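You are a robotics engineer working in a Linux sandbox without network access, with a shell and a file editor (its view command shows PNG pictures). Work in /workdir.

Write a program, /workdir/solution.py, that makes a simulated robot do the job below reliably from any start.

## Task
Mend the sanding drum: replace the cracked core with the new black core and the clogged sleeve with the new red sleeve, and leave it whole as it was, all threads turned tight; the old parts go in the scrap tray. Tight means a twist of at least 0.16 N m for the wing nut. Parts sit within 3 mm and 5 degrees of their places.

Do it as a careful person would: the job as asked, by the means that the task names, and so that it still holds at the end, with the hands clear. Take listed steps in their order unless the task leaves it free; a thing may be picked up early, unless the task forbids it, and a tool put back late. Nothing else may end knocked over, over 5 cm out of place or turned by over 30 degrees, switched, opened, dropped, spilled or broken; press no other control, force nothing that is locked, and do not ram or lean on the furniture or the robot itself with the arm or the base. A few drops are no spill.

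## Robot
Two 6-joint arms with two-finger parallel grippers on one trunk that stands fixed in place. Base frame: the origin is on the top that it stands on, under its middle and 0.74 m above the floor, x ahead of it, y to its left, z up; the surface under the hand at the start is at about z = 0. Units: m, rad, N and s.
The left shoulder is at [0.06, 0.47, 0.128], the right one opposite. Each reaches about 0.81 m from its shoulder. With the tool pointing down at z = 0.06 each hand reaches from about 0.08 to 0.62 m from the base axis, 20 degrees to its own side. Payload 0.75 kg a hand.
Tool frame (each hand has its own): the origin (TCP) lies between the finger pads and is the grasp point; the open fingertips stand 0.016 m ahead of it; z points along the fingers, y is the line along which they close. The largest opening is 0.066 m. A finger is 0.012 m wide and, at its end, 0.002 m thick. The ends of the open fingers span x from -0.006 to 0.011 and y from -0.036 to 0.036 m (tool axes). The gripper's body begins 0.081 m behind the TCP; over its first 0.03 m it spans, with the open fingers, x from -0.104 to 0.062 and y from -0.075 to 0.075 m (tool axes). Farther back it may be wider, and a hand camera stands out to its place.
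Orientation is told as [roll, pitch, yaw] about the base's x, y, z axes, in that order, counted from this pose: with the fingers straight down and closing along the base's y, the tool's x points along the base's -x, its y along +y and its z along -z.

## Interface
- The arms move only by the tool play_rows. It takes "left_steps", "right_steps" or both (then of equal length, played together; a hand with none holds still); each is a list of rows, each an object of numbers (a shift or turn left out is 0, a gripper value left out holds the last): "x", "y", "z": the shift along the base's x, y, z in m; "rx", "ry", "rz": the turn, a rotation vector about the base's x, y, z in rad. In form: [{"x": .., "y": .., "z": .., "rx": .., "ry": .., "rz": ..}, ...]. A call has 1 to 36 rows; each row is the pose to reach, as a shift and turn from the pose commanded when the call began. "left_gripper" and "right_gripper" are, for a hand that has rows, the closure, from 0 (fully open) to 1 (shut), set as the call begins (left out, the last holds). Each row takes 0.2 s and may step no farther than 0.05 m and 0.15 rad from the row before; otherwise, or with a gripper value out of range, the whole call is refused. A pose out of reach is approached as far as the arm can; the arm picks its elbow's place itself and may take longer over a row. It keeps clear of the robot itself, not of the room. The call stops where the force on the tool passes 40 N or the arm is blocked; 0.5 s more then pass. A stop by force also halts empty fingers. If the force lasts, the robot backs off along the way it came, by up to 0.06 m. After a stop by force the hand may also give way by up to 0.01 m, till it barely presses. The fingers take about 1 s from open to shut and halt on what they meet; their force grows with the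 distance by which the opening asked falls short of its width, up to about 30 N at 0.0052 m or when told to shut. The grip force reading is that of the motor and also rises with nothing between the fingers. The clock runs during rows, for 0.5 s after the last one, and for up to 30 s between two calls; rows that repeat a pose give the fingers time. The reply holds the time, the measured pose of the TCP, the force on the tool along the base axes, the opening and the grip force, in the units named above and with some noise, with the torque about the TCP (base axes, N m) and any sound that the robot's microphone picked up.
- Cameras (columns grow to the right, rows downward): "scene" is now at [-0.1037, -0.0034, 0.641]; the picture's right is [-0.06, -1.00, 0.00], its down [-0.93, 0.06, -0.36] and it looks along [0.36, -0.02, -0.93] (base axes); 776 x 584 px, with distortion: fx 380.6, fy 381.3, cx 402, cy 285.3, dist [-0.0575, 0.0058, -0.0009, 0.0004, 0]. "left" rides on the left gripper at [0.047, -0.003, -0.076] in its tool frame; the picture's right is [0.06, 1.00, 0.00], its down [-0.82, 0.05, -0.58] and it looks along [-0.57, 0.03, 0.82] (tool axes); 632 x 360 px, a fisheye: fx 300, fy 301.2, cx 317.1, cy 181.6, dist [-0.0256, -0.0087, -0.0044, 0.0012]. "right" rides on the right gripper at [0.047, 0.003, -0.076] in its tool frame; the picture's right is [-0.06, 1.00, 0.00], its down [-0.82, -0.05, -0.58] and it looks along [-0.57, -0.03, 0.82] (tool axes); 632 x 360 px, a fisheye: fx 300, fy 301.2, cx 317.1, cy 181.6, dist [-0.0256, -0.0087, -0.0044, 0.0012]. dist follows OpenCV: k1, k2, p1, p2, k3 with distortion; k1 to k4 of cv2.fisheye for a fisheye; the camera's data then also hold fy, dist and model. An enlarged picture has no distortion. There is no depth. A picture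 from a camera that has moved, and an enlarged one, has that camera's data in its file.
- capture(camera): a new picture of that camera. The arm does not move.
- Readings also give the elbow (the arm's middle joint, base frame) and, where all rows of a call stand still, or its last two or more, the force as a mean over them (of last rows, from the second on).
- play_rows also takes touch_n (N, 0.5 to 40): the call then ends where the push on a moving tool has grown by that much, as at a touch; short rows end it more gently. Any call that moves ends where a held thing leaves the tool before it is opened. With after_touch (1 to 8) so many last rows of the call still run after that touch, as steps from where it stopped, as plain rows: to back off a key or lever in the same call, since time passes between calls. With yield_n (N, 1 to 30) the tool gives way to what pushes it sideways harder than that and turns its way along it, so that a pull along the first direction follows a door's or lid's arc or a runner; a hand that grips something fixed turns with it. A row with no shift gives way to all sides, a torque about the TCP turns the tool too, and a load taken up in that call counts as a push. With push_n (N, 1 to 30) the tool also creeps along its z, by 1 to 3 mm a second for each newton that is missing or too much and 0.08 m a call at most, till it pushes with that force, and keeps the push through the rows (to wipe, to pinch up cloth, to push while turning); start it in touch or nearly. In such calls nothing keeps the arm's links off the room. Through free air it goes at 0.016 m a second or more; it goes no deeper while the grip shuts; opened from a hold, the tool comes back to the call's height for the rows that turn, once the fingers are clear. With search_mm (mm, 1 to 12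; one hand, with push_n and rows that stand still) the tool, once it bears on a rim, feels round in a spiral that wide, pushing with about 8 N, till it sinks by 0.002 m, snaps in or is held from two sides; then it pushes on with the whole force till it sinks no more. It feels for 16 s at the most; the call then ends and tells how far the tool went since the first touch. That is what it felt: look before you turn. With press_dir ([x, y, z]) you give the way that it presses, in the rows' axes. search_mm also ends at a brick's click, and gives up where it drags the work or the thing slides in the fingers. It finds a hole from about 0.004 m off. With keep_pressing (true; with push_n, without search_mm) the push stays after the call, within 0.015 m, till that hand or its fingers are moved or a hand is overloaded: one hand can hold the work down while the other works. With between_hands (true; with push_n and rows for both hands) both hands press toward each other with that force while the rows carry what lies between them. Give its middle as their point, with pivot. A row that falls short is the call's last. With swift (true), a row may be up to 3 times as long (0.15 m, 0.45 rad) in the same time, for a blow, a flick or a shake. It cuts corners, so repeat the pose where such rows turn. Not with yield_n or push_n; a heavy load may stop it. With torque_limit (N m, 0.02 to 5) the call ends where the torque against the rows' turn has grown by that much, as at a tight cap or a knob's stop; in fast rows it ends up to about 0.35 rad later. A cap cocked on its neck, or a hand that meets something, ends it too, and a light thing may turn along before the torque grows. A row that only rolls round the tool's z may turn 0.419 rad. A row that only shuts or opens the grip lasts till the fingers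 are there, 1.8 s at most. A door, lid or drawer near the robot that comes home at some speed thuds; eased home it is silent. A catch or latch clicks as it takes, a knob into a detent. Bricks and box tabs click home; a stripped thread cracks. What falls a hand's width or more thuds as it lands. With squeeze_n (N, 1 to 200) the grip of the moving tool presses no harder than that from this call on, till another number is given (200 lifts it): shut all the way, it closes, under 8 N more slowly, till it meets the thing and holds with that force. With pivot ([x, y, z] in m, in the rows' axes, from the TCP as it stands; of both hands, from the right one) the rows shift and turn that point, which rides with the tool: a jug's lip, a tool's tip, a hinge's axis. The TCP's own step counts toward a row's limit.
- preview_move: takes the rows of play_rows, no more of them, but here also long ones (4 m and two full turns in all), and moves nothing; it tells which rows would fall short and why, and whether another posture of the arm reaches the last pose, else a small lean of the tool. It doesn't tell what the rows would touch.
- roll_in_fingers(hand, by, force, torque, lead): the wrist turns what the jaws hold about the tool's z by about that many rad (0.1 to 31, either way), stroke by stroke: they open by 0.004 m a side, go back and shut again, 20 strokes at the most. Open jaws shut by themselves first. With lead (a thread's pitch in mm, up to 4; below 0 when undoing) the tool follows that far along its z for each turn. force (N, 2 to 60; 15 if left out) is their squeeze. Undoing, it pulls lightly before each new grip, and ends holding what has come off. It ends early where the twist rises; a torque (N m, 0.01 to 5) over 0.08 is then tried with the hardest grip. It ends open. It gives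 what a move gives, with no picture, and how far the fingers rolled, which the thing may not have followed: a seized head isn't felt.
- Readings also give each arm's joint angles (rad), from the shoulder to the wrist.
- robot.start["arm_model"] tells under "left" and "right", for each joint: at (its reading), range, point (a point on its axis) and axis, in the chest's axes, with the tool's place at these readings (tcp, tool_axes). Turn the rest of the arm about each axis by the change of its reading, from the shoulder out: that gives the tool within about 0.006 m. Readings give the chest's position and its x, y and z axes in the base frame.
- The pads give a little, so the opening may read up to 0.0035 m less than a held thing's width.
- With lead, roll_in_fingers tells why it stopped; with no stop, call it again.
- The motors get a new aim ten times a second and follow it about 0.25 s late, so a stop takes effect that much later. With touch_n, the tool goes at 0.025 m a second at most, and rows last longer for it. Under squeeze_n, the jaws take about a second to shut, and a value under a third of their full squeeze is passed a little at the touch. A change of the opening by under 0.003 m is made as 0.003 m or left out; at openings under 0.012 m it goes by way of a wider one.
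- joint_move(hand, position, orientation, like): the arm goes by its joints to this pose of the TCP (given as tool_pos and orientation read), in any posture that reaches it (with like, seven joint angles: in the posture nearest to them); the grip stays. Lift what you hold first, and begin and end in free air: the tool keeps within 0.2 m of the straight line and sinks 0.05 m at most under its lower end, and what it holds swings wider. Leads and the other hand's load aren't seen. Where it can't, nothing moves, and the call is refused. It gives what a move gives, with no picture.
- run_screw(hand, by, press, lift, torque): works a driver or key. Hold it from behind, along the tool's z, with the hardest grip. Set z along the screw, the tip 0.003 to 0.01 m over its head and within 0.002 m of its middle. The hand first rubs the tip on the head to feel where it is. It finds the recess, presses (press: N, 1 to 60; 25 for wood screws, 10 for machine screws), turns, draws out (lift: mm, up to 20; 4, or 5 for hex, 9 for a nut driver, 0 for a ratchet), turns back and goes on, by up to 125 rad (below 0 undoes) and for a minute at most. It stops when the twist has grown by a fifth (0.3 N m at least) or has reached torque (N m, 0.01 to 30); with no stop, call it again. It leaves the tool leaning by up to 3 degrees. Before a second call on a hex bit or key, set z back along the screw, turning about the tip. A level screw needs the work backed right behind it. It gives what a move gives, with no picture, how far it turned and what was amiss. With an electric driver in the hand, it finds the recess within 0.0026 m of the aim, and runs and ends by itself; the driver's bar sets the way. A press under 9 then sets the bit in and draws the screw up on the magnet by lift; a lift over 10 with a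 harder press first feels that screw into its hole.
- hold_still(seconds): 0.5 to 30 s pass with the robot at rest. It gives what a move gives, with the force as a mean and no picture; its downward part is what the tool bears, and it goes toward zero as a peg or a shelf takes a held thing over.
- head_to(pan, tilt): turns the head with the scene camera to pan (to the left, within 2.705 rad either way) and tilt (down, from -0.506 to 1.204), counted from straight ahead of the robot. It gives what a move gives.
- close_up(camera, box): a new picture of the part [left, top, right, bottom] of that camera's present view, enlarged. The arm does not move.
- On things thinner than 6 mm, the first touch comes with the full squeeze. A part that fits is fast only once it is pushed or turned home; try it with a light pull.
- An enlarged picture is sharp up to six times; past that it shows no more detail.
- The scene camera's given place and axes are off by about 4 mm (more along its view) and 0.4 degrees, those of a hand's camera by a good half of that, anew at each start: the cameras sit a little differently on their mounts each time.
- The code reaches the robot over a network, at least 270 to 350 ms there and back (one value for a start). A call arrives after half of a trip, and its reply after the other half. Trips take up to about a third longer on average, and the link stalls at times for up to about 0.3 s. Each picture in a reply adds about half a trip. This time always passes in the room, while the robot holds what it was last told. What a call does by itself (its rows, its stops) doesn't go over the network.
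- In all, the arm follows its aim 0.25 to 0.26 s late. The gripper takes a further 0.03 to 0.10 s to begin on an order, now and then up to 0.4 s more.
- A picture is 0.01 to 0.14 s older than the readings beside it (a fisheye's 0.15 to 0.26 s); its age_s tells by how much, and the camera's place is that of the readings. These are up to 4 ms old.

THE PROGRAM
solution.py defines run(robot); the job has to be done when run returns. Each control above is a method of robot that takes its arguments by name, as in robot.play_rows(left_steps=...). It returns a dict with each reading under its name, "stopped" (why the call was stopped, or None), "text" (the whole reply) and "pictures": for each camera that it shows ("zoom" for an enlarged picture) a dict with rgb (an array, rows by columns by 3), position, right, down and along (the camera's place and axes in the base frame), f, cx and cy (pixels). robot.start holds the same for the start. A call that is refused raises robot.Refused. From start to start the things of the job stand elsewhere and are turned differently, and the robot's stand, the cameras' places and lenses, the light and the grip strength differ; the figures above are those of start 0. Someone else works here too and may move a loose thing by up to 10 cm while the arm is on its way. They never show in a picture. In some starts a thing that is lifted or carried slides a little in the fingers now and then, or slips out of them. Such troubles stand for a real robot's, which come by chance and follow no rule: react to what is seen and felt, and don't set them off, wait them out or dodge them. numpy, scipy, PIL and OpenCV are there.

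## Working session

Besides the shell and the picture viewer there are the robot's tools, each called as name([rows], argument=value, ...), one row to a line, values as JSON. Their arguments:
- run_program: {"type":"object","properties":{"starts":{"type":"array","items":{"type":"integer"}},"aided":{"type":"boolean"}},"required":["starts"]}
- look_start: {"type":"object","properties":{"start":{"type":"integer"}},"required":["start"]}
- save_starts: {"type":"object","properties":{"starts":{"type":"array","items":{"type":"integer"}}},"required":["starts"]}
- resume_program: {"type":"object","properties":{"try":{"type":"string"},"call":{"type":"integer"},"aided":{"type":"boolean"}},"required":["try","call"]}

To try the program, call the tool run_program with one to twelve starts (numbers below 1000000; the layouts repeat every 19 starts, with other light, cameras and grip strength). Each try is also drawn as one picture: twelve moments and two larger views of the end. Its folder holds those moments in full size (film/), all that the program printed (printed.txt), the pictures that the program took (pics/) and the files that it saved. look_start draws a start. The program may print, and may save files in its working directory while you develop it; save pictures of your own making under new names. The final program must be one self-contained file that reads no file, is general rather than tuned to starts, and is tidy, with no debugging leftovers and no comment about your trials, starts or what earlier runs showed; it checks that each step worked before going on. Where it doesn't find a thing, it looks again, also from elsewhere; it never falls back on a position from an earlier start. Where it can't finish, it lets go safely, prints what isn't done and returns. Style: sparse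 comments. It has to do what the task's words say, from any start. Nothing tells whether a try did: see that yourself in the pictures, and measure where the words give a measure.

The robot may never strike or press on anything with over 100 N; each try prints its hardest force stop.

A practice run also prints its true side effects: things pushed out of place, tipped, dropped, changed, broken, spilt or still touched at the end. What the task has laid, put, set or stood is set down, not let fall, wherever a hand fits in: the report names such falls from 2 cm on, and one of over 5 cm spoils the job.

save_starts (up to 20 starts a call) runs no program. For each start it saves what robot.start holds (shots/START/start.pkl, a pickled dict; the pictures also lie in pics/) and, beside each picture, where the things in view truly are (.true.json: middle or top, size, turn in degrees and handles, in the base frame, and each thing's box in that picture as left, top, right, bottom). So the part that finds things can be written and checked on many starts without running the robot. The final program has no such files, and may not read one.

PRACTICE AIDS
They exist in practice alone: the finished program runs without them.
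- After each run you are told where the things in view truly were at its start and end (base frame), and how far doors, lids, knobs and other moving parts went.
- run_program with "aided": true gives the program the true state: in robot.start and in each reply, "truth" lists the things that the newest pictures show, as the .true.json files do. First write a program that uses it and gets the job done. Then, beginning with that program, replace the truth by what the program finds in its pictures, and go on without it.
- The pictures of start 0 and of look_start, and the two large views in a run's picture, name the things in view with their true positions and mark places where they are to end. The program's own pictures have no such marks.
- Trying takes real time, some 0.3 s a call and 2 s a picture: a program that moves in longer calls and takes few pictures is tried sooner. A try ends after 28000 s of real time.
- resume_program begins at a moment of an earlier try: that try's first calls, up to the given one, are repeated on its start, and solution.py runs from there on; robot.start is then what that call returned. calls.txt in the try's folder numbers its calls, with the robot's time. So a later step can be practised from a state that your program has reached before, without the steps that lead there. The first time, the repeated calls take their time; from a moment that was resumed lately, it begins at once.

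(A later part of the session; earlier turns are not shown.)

```bash
cd /workdir; python3 -c "
import json
for s in range(19):
    t=json.load(open(f'shots/{s}/pics/000_scene.true.json'))
    print(s)
    items = t if isinstance(t,list) else t.get('things',t)
    for o in items:
        print('   ',{k:v for k,v in o.items() if k!='box'})
" | head -300
```

```text
0
    {'name': 'guide wheel', 'centre': [0.2, -0.01, 0.068], 'size': [0.053, 0.053, 0.012], 'yaw': -90.0, 'tilt': 0, 'foot_top_z': [0.062, 0.074]}
    {'name': 'black core', 'centre': [0.18, 0.303, 0.025], 'size': [0.046, 0.046, 0.05], 'yaw': 166.0, 'tilt': 0, 'foot_top_z': [0.0, 0.05]}
    {'name': 'red sleeve', 'centre': [0.007, 0.253, 0.025], 'size': [0.052, 0.052, 0.049], 'yaw': -158.0, 'tilt': 0, 'foot_top_z': [0.0, 0.049]}
    {'name': 'clamp washer', 'centre': [0.2, -0.01, 0.13], 'size': [0.051, 0.051, 0.012], 'yaw': -90.0, 'tilt': 0, 'foot_top_z': [0.124, 0.136]}
    {'name': 'wing nut', 'centre': [0.2, -0.01, 0.149], 'size': [0.048, 0.023, 0.024], 'yaw': -90.0, 'tilt': 0, 'foot_top_z': [0.136, 0.161]}
    {'name': 'cracked core', 'centre': [0.2, -0.01, 0.099], 'size': [0.046, 0.046, 0.05], 'yaw': -90.0, 'tilt': 0, 'foot_top_z': [0.074, 0.124]}
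    {'name': 'clogged sleeve', 'centre': [0.2, -0.01, 0.099], 'size': [0.052, 0.052, 0.049], 'yaw': -90.0, 'tilt': 0, 'foot_top_z': [0.074, 0.123]}
    {'name': 'scrap tray', 'top': [0.161, -0.278, 0.004], 'size': [0.16, 0.12], 'yaw': -99.0}
    {'name': 'oil can', 'centre': [0.53, 0.52, 0.093], 'size': [0.186, 0.078, 0.186], 'yaw': -60.0, 'tilt': 0, 'foot_top_z': [0.0, 0.186], 'handles': [[0.575, 0.441, 0.06]]}
    {'name': 'scrap tray', 'centre': [0.161, -0.278, 0.018], 'size': [0.17, 0.13, 0.035], 'yaw': -99.0, 'tilt': 0, 'foot_top_z': [0.0, 0.035]}
1
    {'name': 'guide wheel', 'centre': [0.3, 0.09, 0.068], 'size': [0.053, 0.053, 0.012], 'yaw': -90.0, 'tilt': 0, 'foot_top_z': [0.062, 0.074]}
    {'name': 'black core', 'centre': [0.197, 0.394, 0.025], 'size': [0.046, 0.046, 0.05], 'yaw': 142.0, 'tilt': 0, 'foot_top_z': [0.0, 0.05]}
    {'name': 'red sleeve', 'centre': [0.212, 0.269, 0.025], 'size': [0.052, 0.052, 0.049], 'yaw': 114.0, 'tilt': 0, 'foot_top_z': [0.0, 0.049]}
    {'name': 'clamp washer', 'centre': [0.3, 0.09, 0.13], 'size': [0.051, 0.051, 0.012], 'yaw': -90.0, 'tilt': 0, 'foot_top_z': [0.124, 0.136]}
    {'name': 'wing nut', 'centre': [0.3, 0.09, 0.149], 'size': [0.048, 0.023, 0.024], 'yaw': -90.0, 'tilt': 0, 'foot_top_z': [0.136, 0.161]}
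    {'name': 'clogged sleeve', 'centre': [0.3, 0.09, 0.099], 'size': [0.052, 0.052, 0.049], 'yaw': -90.0, 'tilt': 0, 'foot_top_z': [0.074, 0.123]}
    {'name': 'scrap tray', 'top': [0.167, -0.215, 0.004], 'size': [0.16, 0.12], 'yaw': -93.0}
    {'name': 'scrap tray', 'centre': [0.167, -0.215, 0.018], 'size': [0.17, 0.13, 0.035], 'yaw': -93.0, 'tilt': 0, 'foot_top_z': [0.0, 0.035]}
2
    {'name': 'guide wheel', 'centre': [0.3, 0.09, 0.068], 'size': [0.053, 0.053, 0.012], 'yaw': -90.0, 'tilt': 0, 'foot_top_z': [0.062, 0.074]}
    {'name': 'black core', 'centre': [0.406, 0.124, 0.025], 'size': [0.046, 0.046, 0.05], 'yaw': -120.0, 'tilt': 0, 'foot_top_z': [0.0, 0.05]}
    {'name': 'red sleeve', 'centre': [0.32, 0.251, 0.025], 'size': [0.052, 0.052, 0.049], 'yaw': -37.0, 'tilt': 0, 'foot_top_z': [0.0, 0.049]}
    {'name': 'clamp washer', 'centre': [0.3, 0.09, 0.13], 'size': [0.051, 0.051, 0.012], 'yaw': -90.0, 'tilt': 0, 'foot_top_z': [0.124, 0.136]}
    {'name': 'wing nut', 'centre': [0.3, 0.09, 0.149], 'size': [0.048, 0.023, 0.024], 'yaw': -90.0, 'tilt': 0, 'foot_top_z': [0.136, 0.161]}
    {'name': 'clogged sleeve', 'centre': [0.3, 0.09, 0.099], 'size': [0.052, 0.052, 0.049], 'yaw': -90.0, 'tilt': 0, 'foot_top_z': [0.074, 0.123]}
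    {'name': 'scrap tray', 'top': [0.368, -0.099, 0.004], 'size': [0.16, 0.12], 'yaw': -62.0}
    {'name': 'scrap tray', 'centre': [0.368, -0.099, 0.018], 'size': [0.17, 0.13, 0.035], 'yaw': -62.0, 'tilt': 0, 'foot_top_z': [0.0, 0.035]}
    {'name': 'leaflet', 'centre': [0.622, 0.151, 0.133], 'size': [0.42, 0.193, 0.265], 'yaw': -89.0, 'tilt': 0, 'foot_top_z': [0.0, 0.265]}
3
    {'name': 'guide wheel', 'centre': [0.15, 0.09, 0.068], 'size': [0.053, 0.053, 0.012], 'yaw': -90.0, 'tilt': 0, 'foot_top_z': [0.062, 0.074]}
    {'name': 'black core', 'centre': [0.201, 0.234, 0.025], 'size': [0.046, 0.046, 0.05], 'yaw': -144.0, 'tilt': 0, 'foot_top_z': [0.0, 0.05]}
    {'name': 'red sleeve', 'centre': [0.046, 0.127, 0.025], 'size': [0.052, 0.052, 0.049], 'yaw': 147.0, 'tilt': 0, 'foot_top_z': [0.0, 0.049]}
    {'name': 'clamp washer', 'centre': [0.15, 0.09, 0.13], 'size': [0.051, 0.051, 0.012], 'yaw': -90.0, 'tilt': 0, 'foot_top_z': [0.124, 0.136]}
    {'name': 'wing nut', 'centre': [0.15, 0.09, 0.149], 'size': [0.048, 0.023, 0.024], 'yaw': -90.0, 'tilt': 0, 'foot_top_z': [0.136, 0.161]}
    {'name': 'clogged sleeve', 'centre': [0.15, 0.09, 0.099], 'size': [0.052, 0.052, 0.049], 'yaw': -90.0, 'tilt': 0, 'foot_top_z': [0.074, 0.123]}
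    {'name': 'scrap tray', 'top': [0.186, -0.256, 0.004], 'size': [0.16, 0.12], 'yaw': -60.0}
    {'name': 'leaflet', 'centre': [0.434, 0.216, 0.133], 'size': [0.42, 0.193, 0.265], 'yaw': -84.0, 'tilt': 0, 'foot_top_z': [0.0, 0.265]}
    {'name': 'scrap tray', 'centre': [0.186, -0.256, 0.018], 'size': [0.17, 0.13, 0.035], 'yaw': -60.0, 'tilt': 0, 'foot_top_z': [0.0, 0.035]}
    {'name': 'oil can', 'centre': [0.48, 0.62, 0.093], 'size': [0.186, 0.078, 0.186], 'yaw': -60.0, 'tilt': 0, 'foot_top_z': [0.0, 0.186], 'handles': [[0.525, 0.541, 0.06]]}
4
    {'name': 'guide wheel', 'centre': [0.2, 0.09, 0.068], 'size': [0.053, 0.053, 0.012], 'yaw': -90.0, 'tilt': 0, 'foot_top_z': [0.062, 0.074]}
    {'name': 'black core', 'centre': [0.005, 0.248, 0.025], 'size': [0.046, 0.046, 0.05], 'yaw': 39.0, 'tilt': 0, 'foot_top_z': [0.0, 0.05]}
    {'name': 'red sleeve', 'centre': [0.092, 0.104, 0.025], 'size': [0.052, 0.052, 0.049], 'yaw': 59.0, 'tilt': 0, 'foot_top_z': [0.0, 0.049]}
    {'name': 'clamp washer', 'centre': [0.2, 0.09, 0.13], 'size': [0.051, 0.051, 0.012], 'yaw': -90.0, 'tilt': 0, 'foot_top_z': [0.124, 0.136]}
    {'name': 'wing nut', 'centre': [0.2, 0.09, 0.149], 'size': [0.048, 0.023, 0.024], 'yaw': -90.0, 'tilt': 0, 'foot_top_z': [0.136, 0.161]}
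    {'name': 'clogged sleeve', 'centre': [0.2, 0.09, 0.099], 'size': [0.052, 0.052, 0.049], 'yaw': -90.0, 'tilt': 0, 'foot_top_z': [0.074, 0.123]}
    {'name': 'scrap tray', 'top': [0.259, -0.258, 0.004], 'size': [0.16, 0.12], 'yaw': -93.0}
    {'name': 'leaflet', 'centre': [0.411, 0.222, 0.133], 'size': [0.42, 0.193, 0.265], 'yaw': -82.0, 'tilt': 0, 'foot_top_z': [0.0, 0.265]}
    {'name': 'scrap tray', 'centre': [0.259, -0.258, 0.018], 'size': [0.17, 0.13, 0.035], 'yaw': -93.0, 'tilt': 0, 'foot_top_z': [0.0, 0.035]}
    {'name': 'oil can', 'centre': [0.53, 0.62, 0.093], 'size': [0.186, 0.078, 0.186], 'yaw': -60.0, 'tilt': 0, 'foot_top_z': [0.0, 0.186], 'handles': [[0.575, 0.541, 0.06]]}
5
    {'name': 'guide wheel', 'centre': [0.25, 0.04, 0.068], 'size': [0.053, 0.053, 0.012], 'yaw': -90.0, 'tilt': 0, 'foot_top_z': [0.062, 0.074]}
    {'name': 'black core', 'centre': [0.203, 0.162, 0.025], 'size': [0.046, 0.046, 0.05], 'yaw': -24.0, 'tilt': 0, 'foot_top_z': [0.0, 0.05]}
    {'name': 'red sleeve', 'centre': [0.352, 0.354, 0.025], 'size': [0.052, 0.052, 0.049], 'yaw': 63.0, 'tilt': 0, 'foot_top_z': [0.0, 0.049]}
    {'name': 'clamp washer', 'centre': [0.25, 0.04, 0.13], 'size': [0.051, 0.051, 0.012], 'yaw': -90.0, 'tilt': 0, 'foot_top_z': [0.124, 0.136]}
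    {'name': 'wing nut', 'centre': [0.25, 0.04, 0.149], 'size': [0.048, 0.023, 0.024], 'yaw': -90.0, 'tilt': 0, 'foot_top_z': [0.136, 0.161]}
    {'name': 'clogged sleeve', 'centre': [0.25, 0.04, 0.099], 'size': [0.052, 0.052, 0.049], 'yaw': -90.0, 'tilt': 0, 'foot_top_z': [0.074, 0.123]}
    {'name': 'scrap tray', 'top': [0.178, -0.221, 0.004], 'size': [0.16, 0.12], 'yaw': -114.0}
    {'name': 'scrap tray', 'centre': [0.178, -0.221, 0.018], 'size': [0.17, 0.13, 0.035], 'yaw': -114.0, 'tilt': 0, 'foot_top_z': [0.0, 0.035]}
    {'name': 'leaflet', 'centre': [0.459, -0.08, 0.133], 'size': [0.42, 0.193, 0.265], 'yaw': -81.0, 'tilt': 0, 'foot_top_z': [0.0, 0.265]}
6
    {'name': 'guide wheel', 'centre': [0.25, -0.06, 0.068], 'size': [0.053, 0.053, 0.012], 'yaw': -90.0, 'tilt': 0, 'foot_top_z': [0.062, 0.074]}
    {'name': 'black core', 'centre': [0.344, -0.062, 0.025], 'size': [0.046, 0.046, 0.05], 'yaw': 26.0, 'tilt': 0, 'foot_top_z': [0.0, 0.05]}
    {'name': 'red sleeve', 'centre': [0.16, 0.272, 0.025], 'size': [0.052, 0.052, 0.049], 'yaw': -118.0, 'tilt': 0, 'foot_top_z': [0.0, 0.049]}
    {'name': 'clamp washer', 'centre': [0.25, -0.06, 0.13], 'size': [0.051, 0.051, 0.012], 'yaw': -90.0, 'tilt': 0, 'foot_top_z': [0.124, 0.136]}
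    {'name': 'wing nut', 'centre': [0.25, -0.06, 0.149], 'size': [0.048, 0.023, 0.024], 'yaw': -90.0, 'tilt': 0, 'foot_top_z': [0.136, 0.161]}
    {'name': 'clogged sleeve', 'centre': [0.25, -0.06, 0.099], 'size': [0.052, 0.052, 0.049], 'yaw': -90.0, 'tilt': 0, 'foot_top_z': [0.074, 0.123]}
    {'name': 'scrap tray', 'top': [0.326, -0.33, 0.004], 'size': [0.16, 0.12], 'yaw': -82.0}
    {'name': 'oil can', 'centre': [0.58, 0.47, 0.093], 'size': [0.186, 0.078, 0.186], 'yaw': -60.0, 'tilt': 0, 'foot_top_z': [0.0, 0.186], 'handles': [[0.626, 0.391, 0.06]]}
    {'name': 'scrap tray', 'centre': [0.326, -0.33, 0.018], 'size': [0.17, 0.13, 0.035], 'yaw': -82.0, 'tilt': 0, 'foot_top_z': [0.0, 0.035]}
    {'name': 'leaflet', 'centre': [0.561, 0.006, 0.133], 'size': [0.42, 0.193, 0.265], 'yaw': -90.0, 'tilt': 0, 'foot_top_z': [0.0, 0.265]}
7
    {'name': 'guide wheel', 'centre': [0.25, 0.09, 0.068], 'size': [0.053, 0.053, 0.012], 'yaw': -90.0, 'tilt': 0, 'foot_top_z': [0.062, 0.074]}
    {'name': 'black core', 'centre': [0.321, 0.333, 0.025], 'size': [0.046, 0.046, 0.05], 'yaw': -32.0, 'tilt': 0, 'foot_top_z': [0.0, 0.05]}
    {'name': 'red sleeve', 'centre': [0.227, 0.25, 0.025], 'size': [0.052, 0.052, 0.049], 'yaw': -161.0, 'tilt': 0, 'foot_top_z': [0.0, 0.049]}
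    {'name': 'clamp washer', 'centre': [0.25, 0.09, 0.13], 'size': [0.051, 0.051, 0.012], 'yaw': -90.0, 'tilt': 0, 'foot_top_z': [0.124, 0.136]}
    {'name': 'wing nut', 'centre': [0.25, 0.09, 0.149], 'size': [0.048, 0.023, 0.024], 'yaw': -90.0, 'tilt': 0, 'foot_top_z': [0.136, 0.161]}
    {'name': 'clogged sleeve', 'centre': [0.25, 0.09, 0.099], 'size': [0.052, 0.052, 0.049], 'yaw': -90.0, 'tilt': 0, 'foot_top_z': [0.074, 0.123]}
    {'name': 'scrap tray', 'top': [0.114, -0.188, 0.004], 'size': [0.16, 0.12], 'yaw': -118.0}
    {'name': 'leaflet', 'centre': [0.533, 0.208, 0.133], 'size': [0.42, 0.193, 0.265], 'yaw': -80.0, 'tilt': 0, 'foot_top_z': [0.0, 0.265]}
8
    {'name': 'guide wheel', 'centre': [0.3, -0.06, 0.068], 'size': [0.053, 0.053, 0.012], 'yaw': -90.0, 'tilt': 0, 'foot_top_z': [0.062, 0.074]}
    {'name': 'black core', 'centre': [0.135, 0.053, 0.025], 'size': [0.046, 0.046, 0.05], 'yaw': -164.0, 'tilt': 0, 'foot_top_z': [0.0, 0.05]}
    {'name': 'red sleeve', 'centre': [0.277, 0.085, 0.025], 'size': [0.052, 0.052, 0.049], 'yaw': 94.0, 'tilt': 0, 'foot_top_z': [0.0, 0.049]}
    {'name': 'clamp washer', 'centre': [0.3, -0.06, 0.13], 'size': [0.051, 0.051, 0.012], 'yaw': -90.0, 'tilt': 0, 'foot_top_z': [0.124, 0.136]}
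    {'name': 'wing nut', 'centre': [0.3, -0.06, 0.149], 'size': [0.048, 0.023, 0.024], 'yaw': -90.0, 'tilt': 0, 'foot_top_z': [0.136, 0.161]}
    {'name': 'clogged sleeve', 'centre': [0.3, -0.06, 0.099], 'size': [0.052, 0.052, 0.049], 'yaw': -90.0, 'tilt': 0, 'foot_top_z': [0.074, 0.123]}
    {'name': 'scrap tray', 'top': [0.356, -0.344, 0.004], 'size': [0.16, 0.12], 'yaw': -118.0}
    {'name': 'scrap tray', 'centre': [0.356, -0.344, 0.018], 'size': [0.17, 0.13, 0.035], 'yaw': -118.0, 'tilt': 0, 'foot_top_z': [0.0, 0.035]}
    {'name': 'oil can', 'centre': [0.63, 0.47, 0.093], 'size': [0.186, 0.078, 0.186], 'yaw': -60.0, 'tilt': 0, 'foot_top_z': [0.0, 0.186], 'handles': [[0.676, 0.391, 0.06]]}
    {'name': 'leaflet', 'centre': [0.542, 0.044, 0.133], 'size': [0.42, 0.193, 0.265], 'yaw': -89.0, 'tilt': 0, 'foot_top_z': [0.0, 0.265]}
9
    {'name': 'guide wheel', 'centre': [0.25, 0.04, 0.068], 'size': [0.053, 0.053, 0.012], 'yaw': -90.0, 'tilt': 0, 'foot_top_z': [0.062, 0.074]}
    {'name': 'black core', 'centre': [0.131, -0.012, 0.025], 'size': [0.046, 0.046, 0.05], 'yaw': 65.0, 'tilt': 0, 'foot_top_z': [0.0, 0.05]}
    {'name': 'red sleeve', 'centre': [0.299, 0.209, 0.025], 'size': [0.052, 0.052, 0.049], 'yaw': -87.0, 'tilt': 0, 'foot_top_z': [0.0, 0.049]}
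    {'name': 'clamp washer', 'centre': [0.25, 0.04, 0.13], 'size': [0.051, 0.051, 0.012], 'yaw': -90.0, 'tilt': 0, 'foot_top_z': [0.124, 0.136]}
    {'name': 'wing nut', 'centre': [0.25, 0.04, 0.149], 'size': [0.048, 0.023, 0.024], 'yaw': -90.0, 'tilt': 0, 'foot_top_z': [0.136, 0.161]}
    {'name': 'clogged sleeve', 'centre': [0.25, 0.04, 0.099], 'size': [0.052, 0.052, 0.049], 'yaw': -90.0, 'tilt': 0, 'foot_top_z': [0.074, 0.123]}
    {'name': 'scrap tray', 'top': [0.224, -0.226, 0.004], 'size': [0.16, 0.12], 'yaw': -85.0}
    {'name': 'leaflet', 'centre': [0.5, 0.057, 0.133], 'size': [0.42, 0.193, 0.265], 'yaw': -84.0, 'tilt': 0, 'foot_top_z': [0.0, 0.265]}
    {'name': 'scrap tray', 'centre': [0.224, -0.226, 0.018], 'size': [0.17, 0.13, 0.035], 'yaw': -85.0, 'tilt': 0, 'foot_top_z': [0.0, 0.035]}
10
    {'name': 'guide wheel', 'centre': [0.3, 0.04, 0.068], 'size': [0.053, 0.053, 0.012], 'yaw': -90.0, 'tilt': 0, 'foot_top_z': [0.062, 0.074]}
    {'name': 'black core', 'centre': [0.247, 0.283, 0.025], 'size': [0.046, 0.046, 0.05], 'yaw': 170.0, 'tilt': 0, 'foot_top_z': [0.0, 0.05]}
    {'name': 'red sleeve', 'centre': [0.294, 0.157, 0.025], 'size': [0.052, 0.052, 0.049], 'yaw': -171.0, 'tilt': 0, 'foot_top_z': [0.0, 0.049]}
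    {'name': 'clamp washer', 'centre': [0.3, 0.04, 0.13], 'size': [0.051, 0.051, 0.012], 'yaw': -90.0, 'tilt': 0, 'foot_top_z': [0.124, 0.136]}
    {'name': 'wing nut', 'centre': [0.3, 0.04, 0.149], 'size': [0.048, 0.023, 0.024], 'yaw': -90.0, 'tilt': 0, 'foot_top_z': [0.136, 0.161]}
    {'name': 'clogged sleeve', 'centre': [0.3, 0.04, 0.099], 'size': [0.052, 0.052, 0.049], 'yaw': -90.0, 'tilt': 0, 'foot_top_z': [0.074, 0.123]}
    {'name': 'scrap tray', 'top': [0.174, -0.149, 0.004], 'size': [0.16, 0.12], 'yaw': -79.0}
11
    {'name': 'guide wheel', 'centre': [0.25, -0.06, 0.068], 'size': [0.053, 0.053, 0.012], 'yaw': -90.0, 'tilt': 0, 'foot_top_z': [0.062, 0.074]}
    {'name': 'black core', 'centre': [0.252, 0.289, 0.025], 'size': [0.046, 0.046, 0.05], 'yaw': -172.0, 'tilt': 0, 'foot_top_z': [0.0, 0.05]}
    {'name': 'red sleeve', 'centre': [0.208, 0.192, 0.025], 'size': [0.052, 0.052, 0.049], 'yaw': -150.0, 'tilt': 0, 'foot_top_z': [0.0, 0.049]}
    {'name': 'clamp washer', 'centre': [0.25, -0.06, 0.13], 'size': [0.051, 0.051, 0.012], 'yaw': -90.0, 'tilt': 0, 'foot_top_z': [0.124, 0.136]}
    {'name': 'wing nut', 'centre': [0.25, -0.06, 0.149], 'size': [0.048, 0.023, 0.024], 'yaw': -90.0, 'tilt': 0, 'foot_top_z': [0.136, 0.161]}
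    {'name': 'clogged sleeve', 'centre': [0.25, -0.06, 0.099], 'size': [0.052, 0.052, 0.049], 'yaw': -90.0, 'tilt': 0, 'foot_top_z': [0.074, 0.123]}
    {'name': 'scrap tray', 'top': [0.187, -0.238, 0.004], 'size': [0.16, 0.12], 'yaw': -79.0}
    {'name': 'leaflet', 'centre': [0.446, -0.009, 0.133], 'size': [0.42, 0.193, 0.265], 'yaw': -100.0, 'tilt': 0, 'foot_top_z': [0.0, 0.265]}
    {'name': 'scrap tray', 'centre': [0.187, -0.238, 0.018], 'size': [0.17, 0.13, 0.035], 'yaw': -79.0, 'tilt': 0, 'foot_top_z': [0.0, 0.035]}
12
    {'name': 'guide wheel', 'centre': [0.3, 0.04, 0.068], 'size': [0.053, 0.053, 0.012], 'yaw': -90.0, 'tilt': 0, 'foot_top_z': [0.062, 0.074]}
    {'name': 'black core', 'centre': [0.194, 0.11, 0.025], 'size': [0.046, 0.046, 0.05], 'yaw': 25.0, 'tilt': 0, 'foot_top_z': [0.0, 0.05]}
    {'name': 'red sleeve', 'centre': [0.363, 0.177, 0.025], 'size': [0.052, 0.052, 0.049], 'yaw': 21.0, 'tilt': 0, 'foot_top_z': [0.0, 0.049]}
    {'name': 'clamp washer', 'centre': [0.3, 0.04, 0.13], 'size': [0.051, 0.051, 0.012], 'yaw': -90.0, 'tilt': 0, 'foot_top_z': [0.124, 0.136]}
    {'name': 'wing nut', 'centre': [0.3, 0.04, 0.149], 'size': [0.048, 0.023, 0.024], 'yaw': -90.0, 'tilt': 0, 'foot_top_z': [0.136, 0.161]}
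    {'name': 'clogged sleeve', 'centre': [0.3, 0.04, 0.099], 'size': [0.052, 0.052, 0.049], 'yaw': -90.0, 'tilt': 0, 'foot_top_z': [0.074, 0.123]}
    {'name': 'scrap tray', 'top': [0.257, -0.167, 0.004], 'size': [0.16, 0.12], 'yaw': -86.0}
    {'name': 'scrap tray', 'centre': [0.257, -0.167, 0.018], 'size': [0.17, 0.13, 0.035], 'yaw': -86.0, 'tilt': 0, 'foot_top_z': [0.0, 0.035]}
    {'name': 'leaflet', 'centre': [0.548, 0.064, 0.133], 'size': [0.42, 0.193, 0.265], 'yaw': -85.0, 'tilt': 0, 'foot_top_z': [0.0, 0.265]}
13
    {'name': 'guide wheel', 'centre': [0.3, -0.01, 0.068], 'size': [0.053, 0.053, 0.012], 'yaw': -90.0, 'tilt': 0, 'foot_top_z': [0.062, 0.074]}
    {'name': 'black core', 'centre': [0.327, 0.171, 0.025], 'size': [0.046, 0.046, 0.05], 'yaw': 15.0, 'tilt': 0, 'foot_top_z': [0.0, 0.05]}
    {'name': 'red sleeve', 'centre': [0.162, 0.253, 0.025], 'size': [0.052, 0.052, 0.049], 'yaw': 60.0, 'tilt': 0, 'foot_top_z': [0.0, 0.049]}
    {'name': 'clamp washer', 'centre': [0.3, -0.01, 0.13], 'size': [0.051, 0.051, 0.012], 'yaw': -90.0, 'tilt': 0, 'foot_top_z': [0.124, 0.136]}
    {'name': 'wing nut', 'centre': [0.3, -0.01, 0.149], 'size': [0.048, 0.023, 0.024], 'yaw': -90.0, 'tilt': 0, 'foot_top_z': [0.136, 0.161]}
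    {'name': 'clogged sleeve', 'centre': [0.3, -0.01, 0.099], 'size': [0.052, 0.052, 0.049], 'yaw': -90.0, 'tilt': 0, 'foot_top_z': [0.074, 0.123]}
    {'name': 'scrap tray', 'top': [0.169, -0.286, 0.004], 'size': [0.16, 0.12], 'yaw': -51.0}
    {'name': 'scrap tray', 'centre': [0.169, -0.286, 0.018], 'size': [0.17, 0.13, 0.035], 'yaw': -51.0, 'tilt': 0, 'foot_top_z': [0.0, 0.035]}
    {'name': 'leaflet', 'centre': [0.597, -0.002, 0.133], 'size': [0.42, 0.193, 0.265], 'yaw': -85.0, 'tilt': 0, 'foot_top_z': [0.0, 0.265]}
14
    {'name': 'guide wheel', 'centre': [0.3, 0.09, 0.068], 'size': [0.053, 0.053, 0.012], 'yaw': -90.0, 'tilt': 0, 'foot_top_z': [0.062, 0.074]}
    {'name': 'black core', 'centre': [0.15, 0.099, 0.025], 'size': [0.046, 0.046, 0.05], 'yaw': -115.0, 'tilt': 0, 'foot_top_z': [0.0, 0.05]}
    {'name': 'red sleeve', 'centre': [0.398, 0.204, 0.025], 'size': [0.052, 0.052, 0.049], 'yaw': 17.0, 'tilt': 0, 'foot_top_z': [0.0, 0.049]}
    {'name': 'clamp washer', 'centre': [0.3, 0.09, 0.13], 'size': [0.051, 0.051, 0.012], 'yaw': -90.0, 'tilt': 0, 'foot_top_z': [0.124, 0.136]}
    {'name': 'wing nut', 'centre': [0.3, 0.09, 0.149], 'size': [0.048, 0.023, 0.024], 'yaw': -90.0, 'tilt': 0, 'foot_top_z': [0.136, 0.161]}
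    {'name': 'clogged sleeve', 'centre': [0.3, 0.09, 0.099], 'size': [0.052, 0.052, 0.049], 'yaw': -90.0, 'tilt': 0, 'foot_top_z': [0.074, 0.123]}
    {'name': 'scrap tray', 'top': [0.352, -0.141, 0.004], 'size': [0.16, 0.12], 'yaw': -103.0}
    {'name': 'scrap tray', 'centre': [0.352, -0.141, 0.018], 'size': [0.17, 0.13, 0.035], 'yaw': -103.0, 'tilt': 0, 'foot_top_z': [0.0, 0.035]}
    {'name': 'leaflet', 'centre': [0.585, 0.155, 0.133], 'size': [0.42, 0.193, 0.265], 'yaw': -94.0, 'tilt': 0, 'foot_top_z': [0.0, 0.265]}
15
    {'name': 'guide wheel', 'centre': [0.2, 0.09, 0.068], 'size': [0.053, 0.053, 0.012], 'yaw': -90.0, 'tilt': 0, 'foot_top_z': [0.062, 0.074]}
    {'name': 'black core', 'centre': [0.085, 0.151, 0.025], 'size': [0.046, 0.046, 0.05], 'yaw': -11.0, 'tilt': 0, 'foot_top_z': [0.0, 0.05]}
    {'name': 'red sleeve', 'centre': [0.102, 0.263, 0.025], 'size': [0.052, 0.052, 0.049], 'yaw': 56.0, 'tilt': 0, 'foot_top_z': [0.0, 0.049]}
    {'name': 'clamp washer', 'centre': [0.2, 0.09, 0.13], 'size': [0.051, 0.051, 0.012], 'yaw': -90.0, 'tilt': 0, 'foot_top_z': [0.124, 0.136]}
    {'name': 'wing nut', 'centre': [0.2, 0.09, 0.149], 'size': [0.048, 0.023, 0.024], 'yaw': -90.0, 'tilt': 0, 'foot_top_z': [0.136, 0.161]}
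    {'name': 'clogged sleeve', 'centre': [0.2, 0.09, 0.099], 'size': [0.052, 0.052, 0.049], 'yaw': -90.0, 'tilt': 0, 'foot_top_z': [0.074, 0.123]}
    {'name': 'scrap tray', 'top': [0.141, -0.205, 0.004], 'size': [0.16, 0.12], 'yaw': -115.0}
    {'name': 'leaflet', 'centre': [0.461, 0.185, 0.133], 'size': [0.42, 0.193, 0.265], 'yaw': -74.0, 'tilt': 0, 'foot_top_z': [0.0, 0.265]}
    {'name': 'oil can', 'centre': [0.53, 0.62, 0.093], 'size': [0.186, 0.078, 0.186], 'yaw': -60.0, 'tilt': 0, 'foot_top_z': [0.0, 0.186], 'handles': [[0.575, 0.541, 0.06]]}
    {'name': 'scrap tray', 'centre': [0.141, -0.205, 0.018], 'size': [0.17, 0.13, 0.035], 'yaw': -115.0, 'tilt': 0, 'foot_top_z': [0.0, 0.035]}
16
    {'name': 'guide wheel', 'centre': [0.3, 0.09, 0.068], 'size': [0.053, 0.053, 0.012], 'yaw': -90.0, 'tilt': 0, 'foot_top_z': [0.062, 0.074]}
    {'name': 'black core', 'centre': [0.332, 0.208, 0.025], 'size': [0.046, 0.046, 0.05], 'yaw': -118.0, 'tilt': 0, 'foot_top_z': [0.0, 0.05]}
    {'name': 'red sleeve', 'centre': [0.04, 0.267, 0.025], 'size': [0.052, 0.052, 0.049], 'yaw': 79.0, 'tilt': 0, 'foot_top_z': [0.0, 0.049]}
    {'name': 'clamp washer', 'centre': [0.3, 0.09, 0.13], 'size': [0.051, 0.051, 0.012], 'yaw': -90.0, 'tilt': 0, 'foot_top_z': [0.124, 0.136]}
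    {'name': 'wing nut', 'centre': [0.3, 0.09, 0.149], 'size': [0.048, 0.023, 0.024], 'yaw': -90.0, 'tilt': 0, 'foot_top_z': [0.136, 0.161]}
    {'name': 'clogged sleeve', 'centre': [0.3, 0.09, 0.099], 'size': [0.052, 0.052, 0.049], 'yaw': -90.0, 'tilt': 0, 'foot_top_z': [0.074, 0.123]}
    {'name': 'scrap tray', 'top': [0.338, -0.187, 0.004], 'size': [0.16, 0.12], 'yaw': -65.0}
    {'name': 'leaflet', 'centre': [0.566, 0.225, 0.133], 'size': [0.42, 0.193, 0.265], 'yaw': -102.0, 'tilt': 0, 'foot_top_z': [0.0, 0.265]}
    {'name': 'scrap tray', 'centre': [0.338, -0.187, 0.018], 'size': [0.17, 0.13, 0.035], 'yaw': -65.0, 'tilt': 0, 'foot_top_z': [0.0, 0.035]}
17
    {'name': 'guide wheel', 'centre': [0.3, 0.09, 0.068], 'size': [0.053, 0.053, 0.012], 'yaw': -90.0, 'tilt': 0, 'foot_top_z': [0.062, 0.074]}
    {'name': 'black core', 'centre': [0.304, 0.226, 0.025], 'size': [0.046, 0.046, 0.05], 'yaw': 105.0, 'tilt': 0, 'foot_top_z': [0.0, 0.05]}
    {'name': 'red sleeve', 'centre': [0.094, 0.195, 0.025], 'size': [0.052, 0.052, 0.049], 'yaw': -30.0, 'tilt': 0, 'foot_top_z': [0.0, 0.049]}
    {'name': 'clamp washer', 'centre': [0.3, 0.09, 0.13], 'size': [0.051, 0.051, 0.012], 'yaw': -90.0, 'tilt': 0, 'foot_top_z': [0.124, 0.136]}
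    {'name': 'wing nut', 'centre': [0.3, 0.09, 0.149], 'size': [0.048, 0.023, 0.024], 'yaw': -90.0, 'tilt': 0, 'foot_top_z': [0.136, 0.161]}
    {'name': 'clogged sleeve', 'centre': [0.3, 0.09, 0.099], 'size': [0.052, 0.052, 0.049], 'yaw': -90.0, 'tilt': 0, 'foot_top_z': [0.074, 0.123]}
    {'name': 'scrap tray', 'top': [0.219, -0.255, 0.004], 'size': [0.16, 0.12], 'yaw': -96.0}
    {'name': 'scrap tray', 'centre': [0.219, -0.255, 0.018], 'size': [0.17, 0.13, 0.035], 'yaw': -96.0, 'tilt': 0, 'foot_top_z': [0.0, 0.035]}
    {'name': 'leaflet', 'centre': [0.575, 0.08, 0.133], 'size': [0.42, 0.193, 0.265], 'yaw': -82.0, 'tilt': 0, 'foot_top_z': [0.0, 0.265]}
18
    {'name': 'guide wheel', 'centre': [0.3, 0.09, 0.068], 'size': [0.053, 0.053, 0.012], 'yaw': -90.0, 'tilt': 0, 'foot_top_z': [0.062, 0.074]}
    {'name': 'black core', 'centre': [0.219, 0.196, 0.025], 'size': [0.046, 0.046, 0.05], 'yaw': 176.0, 'tilt': 0, 'foot_top_z': [0.0, 0.05]}
    {'name': 'red sleeve', 'centre': [0.308, 0.283, 0.025], 'size': [0.052, 0.052, 0.049], 'yaw': 82.0, 'tilt': 0, 'foot_top_z': [0.0, 0.049]}
    {'name': 'clamp washer', 'centre': [0.3, 0.09, 0.13], 'size': [0.051, 0.051, 0.012], 'yaw': -90.0, 'tilt': 0, 'foot_top_z': [0.124, 0.136]}
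    {'name': 'wing nut', 'centre': [0.3, 0.09, 0.149], 'size': [0.048, 0.023, 0.024], 'yaw': -90.0, 'tilt': 0, 'foot_top_z': [0.136, 0.161]}
    {'name': 'clogged sleeve', 'centre': [0.3, 0.09, 0.099], 'size': [0.052, 0.052, 0.049], 'yaw': -90.0, 'tilt': 0, 'foot_top_z': [0.074, 0.123]}
    {'name': 'scrap tray', 'top': [0.272, -0.207, 0.004], 'size': [0.16, 0.12], 'yaw': -79.0}
    {'name': 'scrap tray', 'centre': [0.272, -0.207, 0.018], 'size': [0.17, 0.13, 0.035], 'yaw': -79.0, 'tilt': 0, 'foot_top_z': [0.0, 0.035]}
```

```bash
cd /workdir; python3 -c "
import cv2, numpy as np
ims=[cv2.imread(f'shots/{s}/pics/000_scene.png') for s in range(19)]
print([i.shape for i in ims])
for k in range(0,19,6):
    g=ims[k:k+6]
    g=[cv2.resize(i,(776,584))[0:460] for i in g]
    while len(g)<6: g.append(np.zeros_like(g[0]))
    m=np.vstack([np.hstack(g[0:2]),np.hstack(g[2:4]),np.hstack(g[4:6])])
    cv2.imwrite(f'/tmp/m{k//6}.png',m)
"
```

```text
[(584, 776, 3), (584, 776, 3), (584, 776, 3), (584, 776, 3), (584, 776, 3), (584, 776, 3), (584, 776, 3), (584, 776, 3), (584, 776, 3), (584, 776, 3), (584, 776, 3), (584, 776, 3), (584, 776, 3), (584, 776, 3), (584, 776, 3), (584, 776, 3), (584, 776, 3), (584, 776, 3), (584, 776, 3)]
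```

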